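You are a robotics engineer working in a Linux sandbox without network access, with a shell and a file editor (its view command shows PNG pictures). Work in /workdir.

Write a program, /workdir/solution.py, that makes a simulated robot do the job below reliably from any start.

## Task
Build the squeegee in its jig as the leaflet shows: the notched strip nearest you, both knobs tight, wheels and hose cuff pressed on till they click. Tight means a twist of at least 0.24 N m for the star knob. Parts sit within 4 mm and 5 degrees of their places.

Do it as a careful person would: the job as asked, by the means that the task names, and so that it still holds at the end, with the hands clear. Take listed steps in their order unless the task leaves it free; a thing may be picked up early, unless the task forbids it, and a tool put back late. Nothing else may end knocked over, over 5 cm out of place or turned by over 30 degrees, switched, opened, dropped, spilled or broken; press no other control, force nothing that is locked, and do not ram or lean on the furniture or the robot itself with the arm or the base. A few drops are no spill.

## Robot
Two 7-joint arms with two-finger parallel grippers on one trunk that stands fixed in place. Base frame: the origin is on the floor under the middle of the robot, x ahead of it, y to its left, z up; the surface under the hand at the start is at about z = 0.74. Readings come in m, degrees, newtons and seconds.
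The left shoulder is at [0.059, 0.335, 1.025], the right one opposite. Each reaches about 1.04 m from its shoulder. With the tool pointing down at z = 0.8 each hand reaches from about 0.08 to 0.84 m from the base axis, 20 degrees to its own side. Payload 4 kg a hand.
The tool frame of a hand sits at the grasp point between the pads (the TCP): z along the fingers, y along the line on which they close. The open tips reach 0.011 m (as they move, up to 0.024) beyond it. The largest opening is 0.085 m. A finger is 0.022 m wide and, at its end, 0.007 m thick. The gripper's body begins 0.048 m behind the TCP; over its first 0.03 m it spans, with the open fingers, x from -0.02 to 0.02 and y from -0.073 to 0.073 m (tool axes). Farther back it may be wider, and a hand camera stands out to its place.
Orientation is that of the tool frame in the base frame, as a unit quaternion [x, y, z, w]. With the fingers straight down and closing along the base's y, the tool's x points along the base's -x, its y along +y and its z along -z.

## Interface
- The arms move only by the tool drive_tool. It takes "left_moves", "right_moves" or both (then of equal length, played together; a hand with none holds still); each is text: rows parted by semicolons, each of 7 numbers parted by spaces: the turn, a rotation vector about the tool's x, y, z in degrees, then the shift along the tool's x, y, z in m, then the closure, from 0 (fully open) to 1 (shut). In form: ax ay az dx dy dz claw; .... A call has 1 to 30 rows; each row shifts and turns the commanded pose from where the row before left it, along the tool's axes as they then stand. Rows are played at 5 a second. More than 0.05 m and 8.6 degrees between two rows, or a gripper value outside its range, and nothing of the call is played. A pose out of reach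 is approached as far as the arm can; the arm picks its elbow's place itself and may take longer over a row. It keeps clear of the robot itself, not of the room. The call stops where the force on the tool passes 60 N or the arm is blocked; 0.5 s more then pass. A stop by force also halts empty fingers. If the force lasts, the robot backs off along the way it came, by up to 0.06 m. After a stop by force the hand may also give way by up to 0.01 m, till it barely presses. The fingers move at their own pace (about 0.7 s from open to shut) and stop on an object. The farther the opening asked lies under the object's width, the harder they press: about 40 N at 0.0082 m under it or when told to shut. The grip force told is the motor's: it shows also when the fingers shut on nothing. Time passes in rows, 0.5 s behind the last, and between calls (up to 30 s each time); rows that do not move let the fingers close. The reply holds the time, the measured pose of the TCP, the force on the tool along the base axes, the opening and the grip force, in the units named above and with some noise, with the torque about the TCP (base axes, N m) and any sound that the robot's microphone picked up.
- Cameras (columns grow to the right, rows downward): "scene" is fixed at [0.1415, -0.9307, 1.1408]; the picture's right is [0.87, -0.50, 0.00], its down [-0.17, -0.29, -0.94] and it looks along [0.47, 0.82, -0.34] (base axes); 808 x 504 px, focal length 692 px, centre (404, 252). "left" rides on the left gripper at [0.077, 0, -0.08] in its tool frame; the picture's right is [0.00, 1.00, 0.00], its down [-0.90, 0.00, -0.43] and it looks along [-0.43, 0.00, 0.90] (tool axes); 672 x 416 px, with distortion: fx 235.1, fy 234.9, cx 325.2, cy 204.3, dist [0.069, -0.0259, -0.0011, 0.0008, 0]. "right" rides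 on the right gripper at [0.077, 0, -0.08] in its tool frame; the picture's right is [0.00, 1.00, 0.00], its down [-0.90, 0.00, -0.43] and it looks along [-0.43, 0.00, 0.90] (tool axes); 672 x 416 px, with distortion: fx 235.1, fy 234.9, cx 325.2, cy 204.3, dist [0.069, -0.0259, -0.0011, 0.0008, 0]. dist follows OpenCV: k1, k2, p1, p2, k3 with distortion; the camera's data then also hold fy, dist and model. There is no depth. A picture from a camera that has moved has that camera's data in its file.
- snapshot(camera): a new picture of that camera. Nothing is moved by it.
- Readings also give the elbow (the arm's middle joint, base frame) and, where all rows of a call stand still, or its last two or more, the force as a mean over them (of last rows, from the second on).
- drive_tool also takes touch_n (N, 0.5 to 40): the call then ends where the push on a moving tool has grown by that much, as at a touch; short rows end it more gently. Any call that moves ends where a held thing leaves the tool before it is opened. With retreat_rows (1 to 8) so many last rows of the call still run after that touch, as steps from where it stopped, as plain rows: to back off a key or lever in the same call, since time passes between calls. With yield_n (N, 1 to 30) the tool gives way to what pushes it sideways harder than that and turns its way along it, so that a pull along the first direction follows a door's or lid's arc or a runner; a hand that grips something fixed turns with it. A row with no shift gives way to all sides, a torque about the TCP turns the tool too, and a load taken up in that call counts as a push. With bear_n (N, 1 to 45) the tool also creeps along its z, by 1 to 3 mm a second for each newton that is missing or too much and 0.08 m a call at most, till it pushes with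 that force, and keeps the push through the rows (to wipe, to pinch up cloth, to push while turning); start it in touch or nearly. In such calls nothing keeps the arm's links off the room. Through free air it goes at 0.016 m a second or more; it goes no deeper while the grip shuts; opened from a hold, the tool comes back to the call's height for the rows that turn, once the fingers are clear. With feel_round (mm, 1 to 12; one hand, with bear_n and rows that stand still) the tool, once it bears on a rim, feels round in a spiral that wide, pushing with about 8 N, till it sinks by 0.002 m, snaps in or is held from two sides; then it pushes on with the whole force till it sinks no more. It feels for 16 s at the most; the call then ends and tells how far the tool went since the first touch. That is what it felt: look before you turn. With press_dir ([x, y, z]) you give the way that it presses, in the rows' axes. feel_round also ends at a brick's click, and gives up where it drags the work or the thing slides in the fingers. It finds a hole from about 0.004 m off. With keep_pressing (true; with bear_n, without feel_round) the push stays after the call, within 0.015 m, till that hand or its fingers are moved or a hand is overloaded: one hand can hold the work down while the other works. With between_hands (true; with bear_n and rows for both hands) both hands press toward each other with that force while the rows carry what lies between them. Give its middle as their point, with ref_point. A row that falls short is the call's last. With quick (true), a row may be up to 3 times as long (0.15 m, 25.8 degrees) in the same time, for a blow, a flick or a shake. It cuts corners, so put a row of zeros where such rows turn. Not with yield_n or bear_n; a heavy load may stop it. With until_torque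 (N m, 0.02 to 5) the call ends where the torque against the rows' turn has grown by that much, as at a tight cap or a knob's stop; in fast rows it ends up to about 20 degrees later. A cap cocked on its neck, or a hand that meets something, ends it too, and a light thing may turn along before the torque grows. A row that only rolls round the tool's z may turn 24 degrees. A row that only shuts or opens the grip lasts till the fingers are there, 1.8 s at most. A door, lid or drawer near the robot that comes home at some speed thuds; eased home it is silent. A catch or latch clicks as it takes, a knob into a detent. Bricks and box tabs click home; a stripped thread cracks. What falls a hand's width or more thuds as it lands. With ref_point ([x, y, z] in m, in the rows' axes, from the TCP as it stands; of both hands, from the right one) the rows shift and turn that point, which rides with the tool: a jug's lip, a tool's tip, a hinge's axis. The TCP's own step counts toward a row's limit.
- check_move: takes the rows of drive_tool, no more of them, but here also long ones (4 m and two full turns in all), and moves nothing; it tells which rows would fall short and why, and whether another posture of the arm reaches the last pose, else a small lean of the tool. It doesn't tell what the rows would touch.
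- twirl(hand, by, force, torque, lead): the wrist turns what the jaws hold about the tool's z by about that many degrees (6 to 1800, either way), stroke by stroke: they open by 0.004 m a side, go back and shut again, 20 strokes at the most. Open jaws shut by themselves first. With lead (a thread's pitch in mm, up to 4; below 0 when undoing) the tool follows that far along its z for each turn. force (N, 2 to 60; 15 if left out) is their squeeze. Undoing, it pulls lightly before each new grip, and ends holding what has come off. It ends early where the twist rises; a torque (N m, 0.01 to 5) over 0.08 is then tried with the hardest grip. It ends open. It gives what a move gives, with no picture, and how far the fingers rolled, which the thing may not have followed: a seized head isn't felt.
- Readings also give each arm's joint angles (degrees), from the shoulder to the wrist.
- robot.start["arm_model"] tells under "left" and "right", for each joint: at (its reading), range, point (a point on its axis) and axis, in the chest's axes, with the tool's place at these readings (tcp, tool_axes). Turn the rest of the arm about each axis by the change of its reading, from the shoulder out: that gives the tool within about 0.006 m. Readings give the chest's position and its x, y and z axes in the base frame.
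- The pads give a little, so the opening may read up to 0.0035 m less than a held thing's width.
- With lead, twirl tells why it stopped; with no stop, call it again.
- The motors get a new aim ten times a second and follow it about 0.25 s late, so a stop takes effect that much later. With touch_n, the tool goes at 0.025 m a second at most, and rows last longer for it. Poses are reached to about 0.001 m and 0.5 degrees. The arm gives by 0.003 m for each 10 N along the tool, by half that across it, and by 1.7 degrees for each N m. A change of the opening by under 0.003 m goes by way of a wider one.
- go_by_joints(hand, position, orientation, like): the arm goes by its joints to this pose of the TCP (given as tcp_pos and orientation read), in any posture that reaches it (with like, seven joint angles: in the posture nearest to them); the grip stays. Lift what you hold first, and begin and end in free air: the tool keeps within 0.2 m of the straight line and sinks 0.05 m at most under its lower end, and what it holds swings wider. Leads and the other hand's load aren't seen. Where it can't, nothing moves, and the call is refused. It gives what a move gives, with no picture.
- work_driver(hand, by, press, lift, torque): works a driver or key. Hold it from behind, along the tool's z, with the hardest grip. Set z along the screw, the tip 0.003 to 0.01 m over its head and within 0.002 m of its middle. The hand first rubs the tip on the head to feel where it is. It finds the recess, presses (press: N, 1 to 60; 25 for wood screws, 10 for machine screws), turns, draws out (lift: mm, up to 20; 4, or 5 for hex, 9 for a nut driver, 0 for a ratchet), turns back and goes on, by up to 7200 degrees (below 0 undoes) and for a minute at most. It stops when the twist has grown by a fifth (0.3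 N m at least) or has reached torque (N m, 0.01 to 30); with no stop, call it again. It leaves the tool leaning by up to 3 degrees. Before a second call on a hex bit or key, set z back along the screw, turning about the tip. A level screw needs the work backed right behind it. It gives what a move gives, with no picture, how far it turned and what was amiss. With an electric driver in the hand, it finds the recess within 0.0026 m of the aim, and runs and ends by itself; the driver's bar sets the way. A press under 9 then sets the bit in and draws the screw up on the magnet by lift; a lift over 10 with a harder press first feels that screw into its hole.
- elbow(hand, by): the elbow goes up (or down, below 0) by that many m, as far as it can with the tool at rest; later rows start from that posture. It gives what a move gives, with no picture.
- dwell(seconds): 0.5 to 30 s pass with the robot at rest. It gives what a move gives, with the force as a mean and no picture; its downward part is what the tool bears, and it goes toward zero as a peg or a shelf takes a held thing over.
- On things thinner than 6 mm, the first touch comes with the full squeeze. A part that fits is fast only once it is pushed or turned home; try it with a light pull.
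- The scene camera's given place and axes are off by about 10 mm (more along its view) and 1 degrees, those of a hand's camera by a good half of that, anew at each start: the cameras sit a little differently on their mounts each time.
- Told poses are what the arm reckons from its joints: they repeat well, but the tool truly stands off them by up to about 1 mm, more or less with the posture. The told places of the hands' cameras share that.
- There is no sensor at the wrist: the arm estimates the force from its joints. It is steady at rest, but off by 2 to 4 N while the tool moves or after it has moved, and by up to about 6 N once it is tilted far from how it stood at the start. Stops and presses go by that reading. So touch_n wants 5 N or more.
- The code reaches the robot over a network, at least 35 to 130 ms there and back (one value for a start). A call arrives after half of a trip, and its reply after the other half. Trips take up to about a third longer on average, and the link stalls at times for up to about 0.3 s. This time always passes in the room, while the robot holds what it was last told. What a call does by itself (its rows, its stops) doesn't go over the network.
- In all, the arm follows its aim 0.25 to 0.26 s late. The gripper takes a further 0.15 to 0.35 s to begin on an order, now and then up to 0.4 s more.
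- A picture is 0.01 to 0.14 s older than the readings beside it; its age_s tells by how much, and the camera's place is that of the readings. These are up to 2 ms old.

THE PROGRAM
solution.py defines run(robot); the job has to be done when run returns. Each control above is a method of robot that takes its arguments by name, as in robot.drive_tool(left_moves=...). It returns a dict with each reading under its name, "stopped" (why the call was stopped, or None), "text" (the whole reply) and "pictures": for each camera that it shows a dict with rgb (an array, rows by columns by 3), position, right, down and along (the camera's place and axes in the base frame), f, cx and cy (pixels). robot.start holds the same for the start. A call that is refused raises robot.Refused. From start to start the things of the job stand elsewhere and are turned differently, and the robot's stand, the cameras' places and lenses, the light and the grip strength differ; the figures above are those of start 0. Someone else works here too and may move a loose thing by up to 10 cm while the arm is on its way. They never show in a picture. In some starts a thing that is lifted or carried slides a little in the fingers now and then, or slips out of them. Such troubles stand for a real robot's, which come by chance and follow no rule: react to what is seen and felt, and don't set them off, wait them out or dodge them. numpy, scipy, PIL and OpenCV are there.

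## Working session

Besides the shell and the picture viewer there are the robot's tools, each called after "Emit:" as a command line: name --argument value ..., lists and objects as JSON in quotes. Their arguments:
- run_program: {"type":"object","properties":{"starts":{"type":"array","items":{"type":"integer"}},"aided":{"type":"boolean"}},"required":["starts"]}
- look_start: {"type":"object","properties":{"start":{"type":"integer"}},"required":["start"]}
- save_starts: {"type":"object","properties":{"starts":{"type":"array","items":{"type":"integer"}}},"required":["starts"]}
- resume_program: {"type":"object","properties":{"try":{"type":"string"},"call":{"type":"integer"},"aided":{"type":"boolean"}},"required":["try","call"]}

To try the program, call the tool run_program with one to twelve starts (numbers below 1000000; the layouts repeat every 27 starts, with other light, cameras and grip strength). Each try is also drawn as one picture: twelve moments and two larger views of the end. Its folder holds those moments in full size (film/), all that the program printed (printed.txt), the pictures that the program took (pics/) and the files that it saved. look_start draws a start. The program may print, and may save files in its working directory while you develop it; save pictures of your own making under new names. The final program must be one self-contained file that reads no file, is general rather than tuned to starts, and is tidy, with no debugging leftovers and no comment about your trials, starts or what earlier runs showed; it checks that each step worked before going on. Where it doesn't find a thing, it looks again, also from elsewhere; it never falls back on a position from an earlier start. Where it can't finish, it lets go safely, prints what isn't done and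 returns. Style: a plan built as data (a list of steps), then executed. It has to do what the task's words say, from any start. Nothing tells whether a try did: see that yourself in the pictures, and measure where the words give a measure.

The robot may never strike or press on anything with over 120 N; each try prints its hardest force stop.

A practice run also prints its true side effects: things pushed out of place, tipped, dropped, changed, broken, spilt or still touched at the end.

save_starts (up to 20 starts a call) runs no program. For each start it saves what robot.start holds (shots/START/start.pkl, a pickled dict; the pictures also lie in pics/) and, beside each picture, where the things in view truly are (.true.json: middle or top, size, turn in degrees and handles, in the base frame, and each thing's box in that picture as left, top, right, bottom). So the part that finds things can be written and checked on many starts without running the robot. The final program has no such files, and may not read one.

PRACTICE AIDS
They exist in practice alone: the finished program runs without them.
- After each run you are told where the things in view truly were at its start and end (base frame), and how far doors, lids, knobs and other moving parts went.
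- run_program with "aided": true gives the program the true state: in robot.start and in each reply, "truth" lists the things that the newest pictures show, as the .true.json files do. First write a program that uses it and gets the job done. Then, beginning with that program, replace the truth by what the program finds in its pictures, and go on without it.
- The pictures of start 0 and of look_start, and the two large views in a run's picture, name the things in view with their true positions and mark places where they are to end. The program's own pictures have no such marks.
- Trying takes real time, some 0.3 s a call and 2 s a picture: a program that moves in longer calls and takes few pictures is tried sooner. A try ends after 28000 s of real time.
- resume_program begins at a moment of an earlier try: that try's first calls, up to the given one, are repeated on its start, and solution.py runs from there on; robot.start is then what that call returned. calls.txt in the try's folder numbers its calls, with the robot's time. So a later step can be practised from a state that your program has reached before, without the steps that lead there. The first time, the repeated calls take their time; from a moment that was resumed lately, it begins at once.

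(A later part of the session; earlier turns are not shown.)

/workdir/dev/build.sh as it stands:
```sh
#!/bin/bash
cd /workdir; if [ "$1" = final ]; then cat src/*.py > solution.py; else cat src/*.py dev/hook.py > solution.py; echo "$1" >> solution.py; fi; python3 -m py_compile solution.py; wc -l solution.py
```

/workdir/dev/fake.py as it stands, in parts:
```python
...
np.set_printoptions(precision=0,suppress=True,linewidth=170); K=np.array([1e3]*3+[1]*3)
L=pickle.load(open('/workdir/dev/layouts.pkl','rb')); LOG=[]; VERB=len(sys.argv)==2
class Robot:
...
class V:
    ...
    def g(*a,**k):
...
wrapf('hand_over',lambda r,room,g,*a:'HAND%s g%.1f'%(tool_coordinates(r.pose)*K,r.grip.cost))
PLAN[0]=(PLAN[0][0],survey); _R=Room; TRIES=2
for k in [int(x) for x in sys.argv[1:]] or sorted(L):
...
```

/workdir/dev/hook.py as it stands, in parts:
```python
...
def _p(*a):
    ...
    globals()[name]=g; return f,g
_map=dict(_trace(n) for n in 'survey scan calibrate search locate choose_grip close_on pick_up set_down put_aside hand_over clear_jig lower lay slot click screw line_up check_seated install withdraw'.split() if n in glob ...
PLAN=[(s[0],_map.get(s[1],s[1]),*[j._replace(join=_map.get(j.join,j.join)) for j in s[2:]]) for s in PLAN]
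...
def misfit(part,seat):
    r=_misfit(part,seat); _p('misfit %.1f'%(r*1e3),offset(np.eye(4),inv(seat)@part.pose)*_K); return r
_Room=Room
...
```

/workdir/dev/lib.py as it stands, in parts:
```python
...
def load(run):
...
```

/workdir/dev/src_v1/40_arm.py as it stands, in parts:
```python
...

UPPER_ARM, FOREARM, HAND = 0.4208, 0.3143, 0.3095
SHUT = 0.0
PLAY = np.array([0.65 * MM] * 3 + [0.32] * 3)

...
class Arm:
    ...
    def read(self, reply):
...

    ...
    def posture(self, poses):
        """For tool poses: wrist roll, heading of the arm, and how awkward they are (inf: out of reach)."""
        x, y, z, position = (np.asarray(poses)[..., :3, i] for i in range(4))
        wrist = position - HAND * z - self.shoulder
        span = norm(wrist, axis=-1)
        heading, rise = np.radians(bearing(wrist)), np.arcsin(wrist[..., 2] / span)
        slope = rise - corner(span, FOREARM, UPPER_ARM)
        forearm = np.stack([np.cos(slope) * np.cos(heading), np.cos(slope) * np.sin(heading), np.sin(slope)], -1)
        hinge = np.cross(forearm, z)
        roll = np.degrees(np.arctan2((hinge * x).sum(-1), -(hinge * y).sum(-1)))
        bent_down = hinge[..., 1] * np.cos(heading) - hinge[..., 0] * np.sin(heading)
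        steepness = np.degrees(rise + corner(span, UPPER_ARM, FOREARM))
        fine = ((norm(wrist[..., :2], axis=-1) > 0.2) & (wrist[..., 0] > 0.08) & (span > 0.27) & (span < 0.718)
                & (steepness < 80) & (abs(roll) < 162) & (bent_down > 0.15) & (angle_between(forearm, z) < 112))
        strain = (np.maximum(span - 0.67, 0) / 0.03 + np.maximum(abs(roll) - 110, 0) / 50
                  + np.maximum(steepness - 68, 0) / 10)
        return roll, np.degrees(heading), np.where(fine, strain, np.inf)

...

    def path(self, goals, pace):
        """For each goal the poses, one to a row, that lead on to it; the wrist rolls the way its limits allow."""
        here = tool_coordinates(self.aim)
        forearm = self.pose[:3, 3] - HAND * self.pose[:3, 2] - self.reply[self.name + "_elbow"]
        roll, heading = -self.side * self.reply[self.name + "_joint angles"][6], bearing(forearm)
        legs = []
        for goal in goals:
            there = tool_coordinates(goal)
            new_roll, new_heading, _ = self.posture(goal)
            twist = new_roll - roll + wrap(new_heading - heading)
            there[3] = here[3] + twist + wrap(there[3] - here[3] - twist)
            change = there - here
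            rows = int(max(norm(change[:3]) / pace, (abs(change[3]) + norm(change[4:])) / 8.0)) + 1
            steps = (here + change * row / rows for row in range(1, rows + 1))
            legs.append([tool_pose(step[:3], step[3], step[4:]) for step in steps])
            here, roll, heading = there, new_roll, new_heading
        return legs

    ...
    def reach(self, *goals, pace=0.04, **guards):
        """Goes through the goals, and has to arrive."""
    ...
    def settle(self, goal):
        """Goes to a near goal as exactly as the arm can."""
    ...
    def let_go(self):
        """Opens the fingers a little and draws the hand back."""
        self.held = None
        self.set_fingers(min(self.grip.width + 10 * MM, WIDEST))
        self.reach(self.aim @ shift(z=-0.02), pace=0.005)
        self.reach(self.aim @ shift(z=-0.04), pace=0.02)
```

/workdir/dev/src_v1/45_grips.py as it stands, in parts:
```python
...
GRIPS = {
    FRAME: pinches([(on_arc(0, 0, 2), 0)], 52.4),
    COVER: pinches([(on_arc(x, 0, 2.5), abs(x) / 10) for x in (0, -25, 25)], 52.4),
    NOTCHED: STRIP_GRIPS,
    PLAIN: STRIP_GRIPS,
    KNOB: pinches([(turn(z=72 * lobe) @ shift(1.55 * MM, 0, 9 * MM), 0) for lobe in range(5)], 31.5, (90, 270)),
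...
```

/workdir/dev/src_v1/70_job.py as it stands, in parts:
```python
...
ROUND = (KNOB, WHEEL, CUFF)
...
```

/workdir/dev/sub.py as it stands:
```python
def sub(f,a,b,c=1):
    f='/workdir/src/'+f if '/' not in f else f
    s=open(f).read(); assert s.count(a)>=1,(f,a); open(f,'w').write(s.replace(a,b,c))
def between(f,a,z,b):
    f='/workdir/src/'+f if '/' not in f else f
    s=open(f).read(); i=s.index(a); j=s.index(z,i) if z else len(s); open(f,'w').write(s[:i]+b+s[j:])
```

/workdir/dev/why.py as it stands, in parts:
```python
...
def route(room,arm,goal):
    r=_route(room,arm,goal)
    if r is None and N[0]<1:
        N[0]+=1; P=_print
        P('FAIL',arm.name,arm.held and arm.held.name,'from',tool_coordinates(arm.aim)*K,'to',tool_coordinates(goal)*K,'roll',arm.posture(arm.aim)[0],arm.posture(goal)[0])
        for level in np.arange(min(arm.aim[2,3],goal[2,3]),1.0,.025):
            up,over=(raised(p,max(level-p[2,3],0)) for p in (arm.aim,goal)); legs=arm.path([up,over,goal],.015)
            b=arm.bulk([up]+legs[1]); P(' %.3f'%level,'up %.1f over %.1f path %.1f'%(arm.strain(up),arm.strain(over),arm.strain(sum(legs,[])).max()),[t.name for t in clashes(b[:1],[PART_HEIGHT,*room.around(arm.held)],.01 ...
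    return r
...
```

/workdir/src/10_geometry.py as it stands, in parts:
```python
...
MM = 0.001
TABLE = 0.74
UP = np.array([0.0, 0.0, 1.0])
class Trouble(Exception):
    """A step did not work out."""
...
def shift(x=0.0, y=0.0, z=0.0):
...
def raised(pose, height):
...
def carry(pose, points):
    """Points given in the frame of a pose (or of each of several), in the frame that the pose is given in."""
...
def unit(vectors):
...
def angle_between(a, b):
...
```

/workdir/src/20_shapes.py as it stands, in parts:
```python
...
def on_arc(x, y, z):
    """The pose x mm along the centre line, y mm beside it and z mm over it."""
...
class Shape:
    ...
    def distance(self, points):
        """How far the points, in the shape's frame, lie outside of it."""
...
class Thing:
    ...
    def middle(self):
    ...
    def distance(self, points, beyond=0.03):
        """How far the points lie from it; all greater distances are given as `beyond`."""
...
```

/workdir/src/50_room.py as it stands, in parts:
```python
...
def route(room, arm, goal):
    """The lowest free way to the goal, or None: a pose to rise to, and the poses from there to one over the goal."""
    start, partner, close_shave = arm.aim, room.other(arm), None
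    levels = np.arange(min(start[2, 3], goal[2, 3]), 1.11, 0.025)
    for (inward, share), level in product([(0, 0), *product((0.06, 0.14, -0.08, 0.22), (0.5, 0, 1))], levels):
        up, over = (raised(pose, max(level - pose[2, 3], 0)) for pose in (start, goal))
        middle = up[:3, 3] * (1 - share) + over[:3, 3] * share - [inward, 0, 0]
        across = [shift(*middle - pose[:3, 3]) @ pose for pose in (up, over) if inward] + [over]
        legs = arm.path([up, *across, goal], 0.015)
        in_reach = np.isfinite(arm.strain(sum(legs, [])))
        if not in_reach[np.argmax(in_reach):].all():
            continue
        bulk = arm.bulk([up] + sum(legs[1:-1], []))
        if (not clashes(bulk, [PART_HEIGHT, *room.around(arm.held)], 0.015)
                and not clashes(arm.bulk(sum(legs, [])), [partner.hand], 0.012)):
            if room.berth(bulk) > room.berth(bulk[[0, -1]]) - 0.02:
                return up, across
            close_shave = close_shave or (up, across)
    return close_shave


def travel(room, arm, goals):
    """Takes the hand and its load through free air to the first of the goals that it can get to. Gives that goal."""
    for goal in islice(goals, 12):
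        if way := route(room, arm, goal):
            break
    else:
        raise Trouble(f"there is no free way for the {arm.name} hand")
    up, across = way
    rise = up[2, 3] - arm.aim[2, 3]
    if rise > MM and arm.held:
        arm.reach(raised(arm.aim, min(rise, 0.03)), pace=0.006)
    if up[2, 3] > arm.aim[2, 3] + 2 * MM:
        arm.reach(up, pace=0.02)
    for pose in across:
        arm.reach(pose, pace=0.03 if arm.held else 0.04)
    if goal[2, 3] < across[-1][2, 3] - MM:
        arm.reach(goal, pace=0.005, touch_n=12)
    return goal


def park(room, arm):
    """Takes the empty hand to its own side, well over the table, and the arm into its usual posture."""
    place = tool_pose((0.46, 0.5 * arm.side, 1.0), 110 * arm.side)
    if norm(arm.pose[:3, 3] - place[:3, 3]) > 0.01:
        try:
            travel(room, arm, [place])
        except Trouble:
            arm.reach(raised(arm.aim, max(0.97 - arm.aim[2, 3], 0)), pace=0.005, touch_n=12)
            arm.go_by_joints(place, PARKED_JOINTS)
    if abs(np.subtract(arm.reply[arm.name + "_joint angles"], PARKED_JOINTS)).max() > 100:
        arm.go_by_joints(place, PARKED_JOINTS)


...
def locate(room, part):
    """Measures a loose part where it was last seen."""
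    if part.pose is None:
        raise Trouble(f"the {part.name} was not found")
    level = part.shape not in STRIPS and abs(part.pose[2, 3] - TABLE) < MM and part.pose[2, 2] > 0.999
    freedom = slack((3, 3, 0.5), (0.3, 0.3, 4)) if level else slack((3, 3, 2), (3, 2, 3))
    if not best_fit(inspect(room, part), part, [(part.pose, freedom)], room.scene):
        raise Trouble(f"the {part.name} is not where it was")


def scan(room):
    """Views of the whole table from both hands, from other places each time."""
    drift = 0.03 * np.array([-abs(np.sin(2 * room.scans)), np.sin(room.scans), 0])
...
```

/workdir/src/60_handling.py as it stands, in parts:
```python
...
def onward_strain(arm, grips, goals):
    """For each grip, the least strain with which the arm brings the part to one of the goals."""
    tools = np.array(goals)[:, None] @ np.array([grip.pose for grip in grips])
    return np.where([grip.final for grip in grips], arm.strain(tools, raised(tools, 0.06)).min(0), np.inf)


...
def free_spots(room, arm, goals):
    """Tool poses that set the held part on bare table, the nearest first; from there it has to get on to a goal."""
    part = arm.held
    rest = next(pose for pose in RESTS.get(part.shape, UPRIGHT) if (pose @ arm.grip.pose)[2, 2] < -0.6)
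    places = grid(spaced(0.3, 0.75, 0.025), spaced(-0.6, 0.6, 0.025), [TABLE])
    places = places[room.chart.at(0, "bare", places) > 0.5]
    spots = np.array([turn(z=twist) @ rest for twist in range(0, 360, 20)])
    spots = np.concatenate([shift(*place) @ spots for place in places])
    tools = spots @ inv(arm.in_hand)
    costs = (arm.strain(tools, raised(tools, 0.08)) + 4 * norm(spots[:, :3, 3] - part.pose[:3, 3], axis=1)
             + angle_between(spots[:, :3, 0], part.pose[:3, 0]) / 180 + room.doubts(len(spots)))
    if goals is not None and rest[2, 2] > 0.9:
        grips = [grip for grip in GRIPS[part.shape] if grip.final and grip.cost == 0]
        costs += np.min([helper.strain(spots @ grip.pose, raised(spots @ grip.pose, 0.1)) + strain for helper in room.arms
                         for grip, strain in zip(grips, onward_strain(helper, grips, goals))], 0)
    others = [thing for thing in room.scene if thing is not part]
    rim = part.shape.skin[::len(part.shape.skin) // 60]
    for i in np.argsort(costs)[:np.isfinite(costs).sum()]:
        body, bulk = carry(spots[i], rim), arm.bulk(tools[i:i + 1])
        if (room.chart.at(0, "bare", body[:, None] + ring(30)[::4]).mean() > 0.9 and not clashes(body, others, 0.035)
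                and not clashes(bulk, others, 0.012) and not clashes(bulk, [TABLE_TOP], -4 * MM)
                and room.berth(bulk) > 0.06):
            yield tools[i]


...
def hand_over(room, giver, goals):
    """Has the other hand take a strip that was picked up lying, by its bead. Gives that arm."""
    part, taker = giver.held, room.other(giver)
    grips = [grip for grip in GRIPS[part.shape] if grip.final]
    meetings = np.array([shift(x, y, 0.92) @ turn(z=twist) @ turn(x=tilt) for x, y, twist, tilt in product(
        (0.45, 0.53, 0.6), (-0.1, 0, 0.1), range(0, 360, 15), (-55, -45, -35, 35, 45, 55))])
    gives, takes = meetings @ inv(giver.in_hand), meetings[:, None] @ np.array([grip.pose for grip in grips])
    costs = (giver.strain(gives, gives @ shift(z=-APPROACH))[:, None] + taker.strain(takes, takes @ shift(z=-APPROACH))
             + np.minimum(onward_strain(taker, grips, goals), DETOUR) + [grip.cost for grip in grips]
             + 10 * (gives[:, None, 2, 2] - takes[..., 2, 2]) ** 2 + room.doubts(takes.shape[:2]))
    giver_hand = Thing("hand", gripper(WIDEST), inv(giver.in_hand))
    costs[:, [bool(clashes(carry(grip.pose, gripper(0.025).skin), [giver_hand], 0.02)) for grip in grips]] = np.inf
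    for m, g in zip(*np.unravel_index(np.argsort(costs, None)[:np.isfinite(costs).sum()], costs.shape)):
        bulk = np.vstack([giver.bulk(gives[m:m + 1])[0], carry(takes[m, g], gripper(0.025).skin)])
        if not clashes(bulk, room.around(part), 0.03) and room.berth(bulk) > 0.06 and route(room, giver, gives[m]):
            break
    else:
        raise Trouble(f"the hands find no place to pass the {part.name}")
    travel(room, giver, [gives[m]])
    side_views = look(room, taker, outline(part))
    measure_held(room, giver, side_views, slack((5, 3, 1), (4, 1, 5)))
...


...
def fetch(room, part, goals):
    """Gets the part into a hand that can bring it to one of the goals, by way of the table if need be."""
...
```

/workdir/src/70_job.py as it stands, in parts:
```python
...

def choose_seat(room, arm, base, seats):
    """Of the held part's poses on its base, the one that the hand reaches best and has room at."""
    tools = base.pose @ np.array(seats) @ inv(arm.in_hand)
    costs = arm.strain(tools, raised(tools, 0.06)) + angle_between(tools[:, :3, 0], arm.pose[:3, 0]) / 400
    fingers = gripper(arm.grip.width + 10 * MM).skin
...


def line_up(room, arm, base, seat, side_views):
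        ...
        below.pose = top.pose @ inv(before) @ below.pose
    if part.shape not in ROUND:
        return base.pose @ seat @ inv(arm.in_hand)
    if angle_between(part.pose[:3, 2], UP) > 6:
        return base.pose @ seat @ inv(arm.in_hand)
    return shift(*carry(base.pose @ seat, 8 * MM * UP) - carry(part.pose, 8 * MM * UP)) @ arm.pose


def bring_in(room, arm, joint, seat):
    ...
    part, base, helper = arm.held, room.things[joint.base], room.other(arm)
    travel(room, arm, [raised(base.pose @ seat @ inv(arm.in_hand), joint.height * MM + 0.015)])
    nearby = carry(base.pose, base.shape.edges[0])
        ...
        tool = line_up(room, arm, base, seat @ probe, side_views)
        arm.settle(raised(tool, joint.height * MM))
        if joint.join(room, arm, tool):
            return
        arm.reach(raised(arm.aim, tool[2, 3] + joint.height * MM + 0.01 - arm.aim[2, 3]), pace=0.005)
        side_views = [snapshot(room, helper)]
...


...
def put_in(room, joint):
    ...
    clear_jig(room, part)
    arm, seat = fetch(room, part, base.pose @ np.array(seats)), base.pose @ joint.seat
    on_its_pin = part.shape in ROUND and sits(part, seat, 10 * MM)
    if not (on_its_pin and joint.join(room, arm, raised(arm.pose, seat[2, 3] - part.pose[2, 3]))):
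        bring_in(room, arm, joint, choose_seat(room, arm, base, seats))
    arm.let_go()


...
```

```bash
cd /workdir; cat > /tmp/e.py <<'EOF'
import sys; sys.path.insert(0,'/workdir/dev')
from sub import *
sub('40_arm.py','UPPER_ARM, FOREARM, HAND = 0.4208, 0.3143, 0.3095\n','UPPER_ARM, FOREARM, HAND = 0.4208, 0.3143, 0.3095\nSTRETCH = 0.732\n')
sub('40_arm.py','(span < 0.718)','(span < STRETCH)')
sub('40_arm.py','''    def path(self, goals, pace):''','''    def lifted(self, pose, level):
        """The pose raised to this level, and drawn in as far as the arm is too short for that."""
        pose = raised(pose, max(level - pose[2, 3], 0))
        wrist = pose[:3, 3] - HAND * pose[:3, 2] - self.shoulder
        excess = norm(wrist[:2]) - np.sqrt((STRETCH - MM) ** 2 - wrist[2] ** 2)
        return shift(*-max(excess, 0) * unit(wrist[:2])) @ pose

    def path(self, goals, pace):''')
sub('50_room.py','up, over = (raised(pose, max(level - pose[2, 3], 0)) for pose in (start, goal))','up, over = arm.lifted(start, level), arm.lifted(goal, level)')
sub('60_handling.py','''        grips = [grip for grip in GRIPS[part.shape] if grip.final and grip.cost == 0]
        costs += np.min([helper.strain(spots @ grip.pose, raised(spots @ grip.pose, 0.1)) + strain for helper in room.arms
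                         for grip, strain in zip(grips, onward_strain(helper, grips, goals))], 0)
''','''        grips = [grip for grip in GRIPS[part.shape] if grip.final]
        costs += np.min([helper.strain(spots @ grip.pose, raised(spots @ grip.pose, 0.1)) + strain + grip.cost
                         for helper in room.arms for grip, strain in zip(grips, onward_strain(helper, grips, goals))], 0)
''')
EOF
python3 /tmp/e.py; (timeout 550 python3 dev/fake.py 0 1 2 3 4 5 6 7 8 9 10 11 12 > dev/f1.txt &  timeout 550 python3 dev/fake.py 13 14 15 16 17 18 19 20 21 22 23 24 25 26 > dev/f2.txt; wait); cat dev/f1.txt dev/f2.txt | cut -c1-330
```

```text
0 t=0 cpu=0 Traceback (most recent call last):
  File "/workdir/dev/fake.py", line 49, in <module>
    try: run(rb)
         ~~~^^^^
  File "<string>", line 1498, in run
  File "<string>", line 1488, in carry_out
  File "/workdir/dev/fake.py", line 31, in survey
    E=L[room.k]; SH=dict(THINGS,leaflet=LEAFLET,rack=RACK)
      ~^^^^^^^^
KeyError: 0

1 t=506 cpu=28 fr:L0.0 nost:L0.0 plst:L0.0 co:R0.0 fikn:R1.2 DOWN[ 69. -38.] fikn:R0.0 sekn:R0.0 DOWN[ 42. -20.] sekn:L0.0 fiwh:R0.0 sewh:R0.0 DOWN[ 47. -15.] sewh:L0.0 cu:L0.0
2 t=529 cpu=33 nost:L1.0 DOWN[68. 28.] fr:R0.0 nost:L1.0 HAND[519.  59. 962. 165.  45.   0.] g0.0 plst:L0.0 co:R0.0 fikn:R0.0 sekn:R0.0 fiwh:R1.2 DOWN[ 69. -35.] fiwh:R0.0 sewh:R0.0 cu:L0.0
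3 t=448 cpu=30 fr:R0.0 nost:L0.0 plst:R0.0/tight5 co:R0.0 fikn:R0.0 sekn:R0.0 fiwh:R0.0 sewh:R0.0 cu:L0.0
4 t=410 cpu=26 fr:L0.0 nost:L0.0 plst:L0.0 co:R0.0 fikn:R0.0 sekn:R0.0 fiwh:R0.0 sewh:L0.0 cu:L0.0
5 t=449 cpu=25 fr:L0.0/tight3 nost:L0.0 plst:L0.0 co:R0.0 fikn:R0.0 sekn:R0.0 fiwh:R0.0 sewh:R0.0 DOWN[ 45. -18.] sewh:L0.0 cu:L0.0
6 t=439 cpu=25 fr:L0.0 nost:L0.0 plst:L0.0 co:R0.0 fikn:R0.0 sekn:L0.0 fiwh:R0.0 sewh:R0.0 DOWN[ 43. -20.] sewh:L0.0 cu:L0.0
7 t=504 cpu=28 fr:R0.0 nost:L0.0 plst:L0.0 co:R0.0 fikn:R0.0 sekn:R0.0 DOWN[ 42. -20.] sekn:L0.0 fiwh:R0.0 sewh:R2.4 DOWN[52. -5.] sewh:L0.0 cu:L0.0
8 t=471 cpu=27 JOINTS fr:L0.0/tight5 nost:L0.0 plst:L0.0 co:R0.0 fikn:R0.0/tight5 sekn:L0.0 fiwh:R0.0 sewh:R0.0 DOWN[ 42. -20.] sewh:L0.0 cu:L0.0
9 t=433 cpu=26 fr:R0.0 nost:L0.0 plst:L0.0 co:R0.0 fikn:R0.0 sekn:R0.0 fiwh:R0.0 sewh:R0.0 cu:L0.0
10 t=494 cpu=35 nost:L0.0 DOWN[50. 30.] fr:R0.0 nost:L0.0 plst:L0.0 co:R0.0 fikn:R0.0 sekn:R0.0 fiwh:R0.0 sewh:R0.0 cu:R0.0
11 t=449 cpu=28 plst:L0.0 DOWN[48. 33.] fr:L0.0 nost:L0.5/tight5 HAND[450.  58. 962. 180.  45.  -0.] g0.0(6s) DOWN[50. 10.] nost:L0.0 plst:L0.0 co:R0.0/tight3 DOWN[ 52. -10.] co:L0.0 fikn:R0.0 !! Trying to screw the first knob tight: there is no free way for the right hand. DOWN[ 70. -25.] fikn:R0.0 !! Trying to screw the first 
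12 t=513 cpu=29 fr:R0.0/tight3 nost:L0.0 plst:L1.0 HAND[ 611.   59.  962. -165.   45.   -0.] g0.0 co:R0.0 fikn:R0.0 sekn:R0.0 fiwh:R0.0 sewh:R1.2 DOWN[ 47. -14.] sewh:L0.0 cu:L0.0 DOWN[43. 20.] cu:R0.0
13 t=431 cpu=28 fr:L0.0 nost:L0.0 plst:L0.0 co:R0.0 fikn:R0.0/tight5 sekn:R0.0 fiwh:R0.0 sewh:R0.0 cu:L0.0
14 t=506 cpu=32 nost:L1.0 DOWN[41. 43.] fr:R0.0 nost:L1.0 HAND[ 541. -141.  962. -165.   45.   -0.] g0.0 plst:L0.0 co:R0.0 fikn:R0.0 sekn:R0.0 fiwh:R0.0 sewh:R0.0 cu:L0.0
15 t=447 cpu=27 fr:L0.0 nost:L0.0 plst:L0.0 co:R0.0 fikn:R0.0 sekn:R0.0 fiwh:R0.0 sewh:R0.0 DOWN[ 50. -12.] sewh:L0.0 cu:L0.0
16 t=474 cpu=34 nost:L0.0 DOWN[68. 45.] fr:L0.0 nost:L0.0 plst:L0.0 co:R3.7/tight3 DOWN[ 58. -31.] co:R0.0 fikn:R0.0 sekn:R0.0 fiwh:R0.0 sewh:R0.0 cu:L0.0
17 t=480 cpu=27 nost:L0.0 DOWN[70. 25.] fr:L0.0 nost:L0.0 plst:L0.0 co:R0.0 fikn:R0.0 sekn:L0.0 fiwh:R0.0 sewh:R0.0 DOWN[ 38. -22.] sewh:L0.0 cu:L0.0
18 t=419 cpu=24 fr:L0.0 nost:L0.0 plst:L0.0 co:R0.0 fikn:R0.0 sekn:R0.0 fiwh:R0.0 sewh:R0.0 cu:L0.0
19 t=517 cpu=34 plst:L0.0 DOWN[67. 47.] fr:L0.0 nost:L0.0 plst:L0.0 co:R0.0 fikn:R0.0 sekn:R0.0 DOWN[ 42. -20.] sekn:L0.0 fiwh:R0.0 sewh:R0.0 DOWN[ 42. -20.] sewh:L0.0 cu:L0.0
20 t=541 cpu=29 fikn:R0.0/tight5 DOWN[ 67. -13.] fr:L0.0 nost:L2.0 HAND[519.  59. 963. 165.  45.   0.] g0.0 plst:L0.0 co:R0.0 fikn:R0.0 sekn:R0.0 DOWN[ 40. -23.] sekn:L0.0 fiwh:R0.0 sewh:R0.0 DOWN[ 45. -17.] sewh:L0.0 cu:L0.0
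21 t=418 cpu=28 fr:L0.0 nost:L0.0 plst:L0.0 co:R0.0/tight3 fikn:R0.0 sekn:R0.0 fiwh:R0.0 sewh:R0.0 cu:L0.0
22 t=0 cpu=0 Traceback (most recent call last):
  File "/workdir/dev/fake.py", line 49, in <module>
    try: run(rb)
         ~~~^^^^
  File "<string>", line 1498, in run
  File "<string>", line 1488, in carry_out
  File "/workdir/dev/fake.py", line 31, in survey
    E=L[room.k]; SH=dict(THINGS,leaflet=LEAFLET,rack=RACK)
      ~^^^^^^^^
KeyError: 22

23 t=520 cpu=31 fr:L0.0 nost:L0.5 HAND[ 450.   58.  962. -180.   45.   -0.] g0.0 plst:L0.0 co:R0.0 fikn:R0.0/tight3 sekn:R0.0 DOWN[ 37. -22.] sekn:L0.0 fiwh:R0.0 sewh:R0.0 DOWN[ 43. -20.] sewh:L0.0 cu:L0.0
24 t=0 cpu=0 Traceback (most recent call last):
  File "/workdir/dev/fake.py", line 49, in <module>
    try: run(rb)
         ~~~^^^^
  File "<string>", line 1498, in run
  File "<string>", line 1488, in carry_out
  File "/workdir/dev/fake.py", line 31, in survey
    E=L[room.k]; SH=dict(THINGS,leaflet=LEAFLET,rack=RACK)
      ~^^^^^^^^
KeyError: 24

25 t=672 cpu=30 cu:L1.2 DOWN[74. 18.] nost:L0.0 DOWN[47.  5.] fr:R0.0 nost:R0.0 plst:L0.0 DOWN[52. 10.] plst:R1.9 co:R0.0 fikn:R2.4 DOWN[ 67. -34.] fikn:R0.0 sekn:R0.0 DOWN[ 47. -15.] sekn:L0.0 fiwh:R2.4 DOWN[ 57. -13.] fiwh:R0.0 sewh:R0.0 DOWN[ 48. -15.] sewh:L0.0 cu:L1.2 DOWN[56.  6.] cu:R0.0
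26 t=567 cpu=31 fr:L0.0 nost:L0.0 plst:L0.0 co:R0.0 DOWN[ 50. -15.] co:L0.0 fikn:R3.6 DOWN[ 67. -20.] fikn:R0.0 sekn:R0.0 DOWN[ 47. -15.] sekn:L0.0 fiwh:R0.0 sewh:R2.4 DOWN[52. -3.] sewh:L0.0 cu:L0.0
```

```bash
cd /workdir; sed -i 's/up,over=(raised(p,max(level-p\[2,3\],0)) for p in (arm.aim,goal))/up,over=(arm.lifted(p,level) for p in (arm.aim,goal))/' dev/why.py; timeout 300 python3 dev/why.py 11 2>&1 | cut -c1-300
```

```text
11 t=377 cpu=26 plst:L0.0 DOWN[48. 33.] fr:L0.0 nost:L0.5/tight5 HAND[450.  58. 962. 180.  45.  -0.] g0.0(8s) DOWN[50. 10.] nost:L0.0 plst:L0.0 co:R0.0/tight3 DOWN[ 52. -10.] co:L0.0 fikn:R0.0 !! Trying to screw the first knob tight: there is no free way for the right hand. DOWN[ 70. -25.] !! Not do
```

```bash
cd /workdir; cat > /tmp/r.py <<'EOF'
import glob,pickle
exec(''.join(open(f).read() for f in sorted(glob.glob('/workdir/src/*.py'))))
L=pickle.load(open('/workdir/dev/layouts.pkl','rb'))
for k in sorted(L):
    J=L[k]['poses']['jig']; F=J@shift(z=.032); out=[]
    for nm,seat,gz,h in [('fr',np.eye(4),.002+.0205,12),('pl',shift(0,.015,-.023),.06,45),('co',shift(z=.012),.023,30),('k1',on_arc(94,0,27),.0324,14),('k2',on_arc(-94,0,27),.0324,14),('cu',shift(z=.027),.0473,21)]:
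        p=(F@seat)[:3,3]+[0,0,gz+h*MM+HAND]
        out.append('%s %.4f'%(nm,min(norm(p-[.059,.335*s,1.025]) for s in (1,-1))))
    if max(float(o[3:]) for o in out)>.70: print(k,np.round(J[:2,3],3),*out)
EOF
python3 /tmp/r.py
```

```text
7 [ 0.655 -0.01 ] fr 0.6851 pl 0.7060 co 0.6898 k1 0.6458 k2 0.6529 cu 0.6958
11 [0.706 0.09 ] fr 0.6976 pl 0.7191 co 0.7022 k1 0.7314 k2 0.6697 cu 0.7081
25 [ 0.705 -0.06 ] fr 0.7083 pl 0.7295 co 0.7129 k1 0.6767 k2 0.7183 cu 0.7186
```

```bash
cd /workdir; cat > /tmp/e.py <<'EOF'
import sys; sys.path.insert(0,'/workdir/dev')
from sub import *
sub('40_arm.py','STRETCH = 0.732','STRETCH = 0.735')
sub('40_arm.py','''        strain = (np.maximum(span - 0.67, 0) / 0.03 + np.maximum(abs(roll) - 110, 0) / 50
''','''        strain = (np.interp(span, [0.67, 0.715, STRETCH], [0, 1.5, 4.5]) + np.maximum(abs(roll) - 110, 0) / 50
''')
between('40_arm.py','    def lifted(self','    def path(self','''    def lifted(self, pose, height):
        """The pose raised by this height, if any, and drawn in as far as the arm is too short for that."""
        pose = raised(pose, max(height, 0))
        wrist = pose[:3, 3] - HAND * pose[:3, 2] - self.shoulder
        excess = norm(wrist[:2]) - np.sqrt((STRETCH - MM) ** 2 - wrist[2] ** 2)
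        return shift(*-max(excess, 0) * unit(wrist[:2])) @ pose

''')
sub('40_arm.py','''        self.reach(self.aim @ shift(z=-0.02), pace=0.005)
        self.reach(self.aim @ shift(z=-0.04), pace=0.02)
''','''        for back, pace in ((0.02, 0.005), (0.04, 0.02)):
            self.reach(self.lifted(self.aim @ shift(z=-back), 0), pace=pace)
''')
sub('50_room.py','up, over = arm.lifted(start, level), arm.lifted(goal, level)','up, over = (arm.lifted(pose, level - pose[2, 3]) for pose in (start, goal))')
sub('50_room.py','arm.reach(raised(arm.aim, min(rise, 0.03)), pace=0.006)','arm.reach(arm.lifted(arm.aim, min(rise, 0.03)), pace=0.006)')
sub('50_room.py','arm.reach(raised(arm.aim, max(0.97 - arm.aim[2, 3], 0)), pace=0.005, touch_n=12)','arm.reach(arm.lifted(arm.aim, 0.97 - arm.aim[2, 3]), pace=0.005, touch_n=12)')
sub('60_handling.py','arm.strain(tools, raised(tools, 0.06)).min(0), np.inf)','arm.strain(tools).min(0), np.inf)')
sub('70_job.py','''def choose_seat(room, arm, base, seats):''','''def choose_seat(room, arm, base, seats, height):''')
sub('70_job.py','costs = arm.strain(tools, raised(tools, 0.06)) + angle','costs = arm.strain(raised(tools, height)) + angle')
sub('70_job.py','[raised(base.pose @ seat @ inv(arm.in_hand), joint.height * MM + 0.015)])','[arm.lifted(base.pose @ seat @ inv(arm.in_hand), joint.height + 0.015)])')
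sub('70_job.py','arm.settle(raised(tool, joint.height * MM))','arm.settle(raised(tool, joint.height))')
sub('70_job.py','arm.reach(raised(arm.aim, tool[2, 3] + joint.height * MM + 0.01 - arm.aim[2, 3]), pace=0.005)','arm.reach(arm.lifted(arm.aim, tool[2, 3] + joint.height + 0.01 - arm.aim[2, 3]), pace=0.005)')
sub('70_job.py','fetch(room, part, base.pose @ np.array(seats)), base.pose @ joint.seat','fetch(room, part, raised(base.pose @ np.array(seats), joint.height)), base.pose @ joint.seat')
sub('70_job.py','choose_seat(room, arm, base, seats))','choose_seat(room, arm, base, seats, joint.height))')
import re
f='/workdir/src/70_job.py'; s=open(f).read()
s=re.sub(r', (\d+), (lay|slot|screw|click)\)\)',lambda m:', %.3f, %s))'%(int(m[1])/1000,m[2]),s); open(f,'w').write(s)
sub('70_job.py','''    if part.shape not in ROUND:
        return base.pose @ seat @ inv(arm.in_hand)
    if angle_between(part.pose[:3, 2], UP) > 6:
''','''    if part.shape not in ROUND or angle_between(part.pose[:3, 2], UP) > 6:
''')
sub('/workdir/dev/why.py','arm.lifted(p,level)','arm.lifted(p,level-p[2,3])')
sub('/workdir/dev/hook.py',"'survey scan calibrate search locate choose_grip close_on pick_up set_down put_aside hand_over clear_jig lower lay slot click screw line_up check_seated install withdraw'","'survey scan take_stock locate choose_grip close_on take set_down put_aside hand_over lower lay slot click screw line_up bring_in put_in install withdraw'")
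sub('/workdir/dev/hook.py',"_p('misfit %.1f'%(r*1e3),","_p('misfit',np.array(r)*1e3,")
EOF
python3 /tmp/e.py; grep -n "Joint(" src/70_job.py; (timeout 550 python3 dev/fake.py 11 1 6 7 > dev/f1.txt &  timeout 550 python3 dev/fake.py 25 26 12 16 > dev/f2.txt; wait); cat dev/f1.txt dev/f2.txt | cut -c1-400
```

```text
184:    ("lay the frame into the jig", install, Joint("frame", "jig", shift(z=32 * MM), 0.012, lay)),
186:     Joint("notched strip", "frame", shift(0, -SLOT * MM, -23 * MM), 0.045, slot)),
188:     Joint("plain strip", "frame", shift(0, SLOT * MM, -23 * MM), 0.045, slot)),
189:    ("lay the cover on", install, Joint("cover", "frame", shift(z=12 * MM), 0.030, lay)),
190:    ("screw the first knob tight", install, Joint("first knob", "frame", on_arc(STUD, 0, 27), 0.014, screw)),
191:    ("screw the second knob tight", install, Joint("second knob", "frame", on_arc(-STUD, 0, 27), 0.014, screw)),
192:    ("press the first wheel on", install, Joint("first wheel", "frame", on_arc(PIN, 0, 13), 0.025, click)),
193:    ("press the second wheel on", install, Joint("second wheel", "frame", on_arc(-PIN, 0, 13), 0.025, click)),
194:    ("press the hose cuff on", install, Joint("cuff", "cover", shift(z=15 * MM), 0.021, click)),
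11 t=639 cpu=27 plst:L0.0 DOWN[48. 33.] fr:L0.0 nost:L0.5/tight5 HAND[450.  58. 962. 180.  45.  -0.] g0.0(5s) DOWN[50. 10.] nost:L0.0 plst:L0.0 co:R0.0/tight3 DOWN[ 52. -10.] co:L0.0 fikn:R0.0 sekn:R0.0 DOWN[ 47. -15.] sekn:L0.0 fiwh:R0.0 sewh:R2.4/tight5 DOWN[57. -3.] sewh:L0.0 cu:L1.2 DOWN[66. 52.] cu:L0.0
1 t=475 cpu=19 fr:L0.0 nost:L0.0 plst:L0.0 co:R0.0 fikn:R1.2 DOWN[ 69. -38.] fikn:R0.0 sekn:R0.0 fiwh:R0.0 sewh:R0.0 DOWN[ 47. -15.] sewh:L0.0 cu:L0.0
6 t=439 cpu=13 fr:L0.0 nost:L0.0 plst:L0.0 co:R0.0 fikn:R0.0 sekn:L0.0 fiwh:R0.0 sewh:R0.0 DOWN[ 43. -20.] sewh:L0.0 cu:L0.0
7 t=479 cpu=18 fr:R0.0 nost:L0.0 plst:L0.0 co:R0.0 fikn:R0.0 sekn:R0.0 fiwh:R0.0 sewh:R2.4 DOWN[52. -5.] sewh:L0.0 cu:L0.0
25 t=609 cpu=20 cu:L1.2 DOWN[74. 18.] nost:L0.0 DOWN[47.  5.] fr:R0.0 nost:R0.0 plst:L0.0 DOWN[52. 10.] plst:R0.0 co:R0.0 fikn:R2.4 DOWN[ 67. -34.] fikn:R0.0 sekn:R0.0 DOWN[ 47. -15.] sekn:L0.0 fiwh:R2.4 DOWN[ 57. -12.] fiwh:R0.0 sewh:R0.0 DOWN[ 48. -15.] !! Trying to press the second wheel on: there is no way to grip the second wheel. !! Trying to press the second wheel on: there is no way to gri
26 t=532 cpu=21 fr:L0.0 nost:L0.0 plst:L0.0 co:R2.5 fikn:R3.6 DOWN[ 67. -20.] fikn:R0.0 sekn:R0.0 DOWN[ 47. -15.] sekn:L0.0 fiwh:R0.0 sewh:R2.4 DOWN[52. -3.] sewh:L0.0 cu:L0.0
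12 t=487 cpu=15 fr:R0.0/tight3 nost:L0.0 plst:L1.0 HAND[ 611.   59.  962. -165.   45.   -0.] g0.0 co:R0.0 fikn:R0.0 sekn:R0.0 fiwh:R0.0 sewh:R1.2 DOWN[ 47. -14.] sewh:L0.0 cu:L0.0
16 t=474 cpu=18 nost:L0.0 DOWN[68. 45.] fr:L0.0 nost:L0.0 plst:L0.0 co:R3.7/tight3 DOWN[ 58. -31.] co:R0.0 fikn:R0.0 sekn:R0.0 fiwh:R0.0 sewh:R0.0 cu:L0.0
```

```bash
cd /workdir; cat > /tmp/d.py <<'EOF'
import sys
sys.argv=['x','25']
src=open('/workdir/dev/fake.py').read(); head,tail=src.split('PLAN[0]=')
exec(head)
_cg=choose_grip
def choose_grip(room,part,goals,movable):
    try: return _cg(room,part,goals,movable)
    except Trouble:
        _print(part.name,np.round(part.pose,4).tolist())
        takes=part.pose@np.array([g.pose for g in GRIPS[part.shape]])
        for a in room.arms: _print(a.name,a.strain(takes)[::7].tolist())
        _print([(t.name,t.distance(part.middle[None],.2)[0].round(3)) for t in room.scene]); raise SystemExit
exec('PLAN[0]='+tail.replace('TRIES=2','TRIES=1'))
EOF
python3 /tmp/d.py 2>&1 | cut -c1-700
```

```text
second wheel [[1.0, -0.0, 0.0, 0.4751], [0.0, 1.0, -0.0, -0.15], [-0.0, 0.0, 1.0, 0.7383], [0.0, 0.0, 0.0, 1.0]]
left [0.41259049477897974, 0.01259049477898003, 0.0, 0.0, 0.0, 0.0, 0.0, 0.0, 0.0, 0.0, 0.0, 0.0, 0.0, 0.38740950522102025, 0.7874095052210197, inf, inf, 0.8125904947789797]
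right [0.9204900897398932, inf, inf, 0.6795099102601063, 0.2795099102601066, 0.0, 0.0, 0.0, 0.0, 0.0, 0.0, 0.0, 0.0, 0.0, 0.0, 0.0, 0.1204900897398926, 0.5204900897398932]
[('jig', np.float64(0.188)), ('leaflet', np.float64(0.2)), ('rack', np.float64(0.2)), ('frame', np.float64(0.199)), ('cover', np.float64(0.2)), ('notched strip', np.float64(0.2)), ('plain strip', np.float64(0.2)), ('cuff', np.float64(0.2)), ('first knob', np.float64(0.2)), ('second knob', np.float64(0.2)), ('first wheel', np.float64(0.2)), ('second wheel', np.float64(-0.006))]
```

```bash
cd /workdir; cat > /tmp/e.py <<'EOF'
import sys; sys.path.insert(0,'/workdir/dev')
from sub import *
sub('50_room.py','''        raise Trouble(f"the {part.name} is not where it was")


def scan''','''        raise Trouble(f"the {part.name} is not where it was")
    part.pose = raised(part.pose, max(TABLE - carry(part.pose, part.shape.skin)[:, 2].min(), 0))


def scan''')
sub('50_room.py','abs(part.pose[2, 3] - TABLE) < MM and part.pose[2, 2] > 0.999','abs(part.pose[2, 3] - TABLE) < 0.5 * MM and part.pose[2, 2] > 0.9999')
EOF
python3 /tmp/e.py; timeout 300 python3 dev/fake.py 25 | cut -c1-400; dev/build.sh
```

```text
25 t=652 cpu=19 cu:L1.2 DOWN[74. 18.] nost:L0.0 DOWN[47.  5.] fr:R0.0 nost:R0.0 plst:L0.0 DOWN[52. 10.] plst:R0.0 co:R0.0 fikn:R2.4 DOWN[ 67. -34.] fikn:R0.0 sekn:R0.0 DOWN[ 47. -15.] sekn:L0.0 fiwh:R2.4 DOWN[ 57. -12.] fiwh:R0.0 sewh:R0.0 DOWN[ 48. -15.] sewh:L0.0 cu:L1.2 DOWN[56.  6.] cu:R0.0
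1569 solution.py
```

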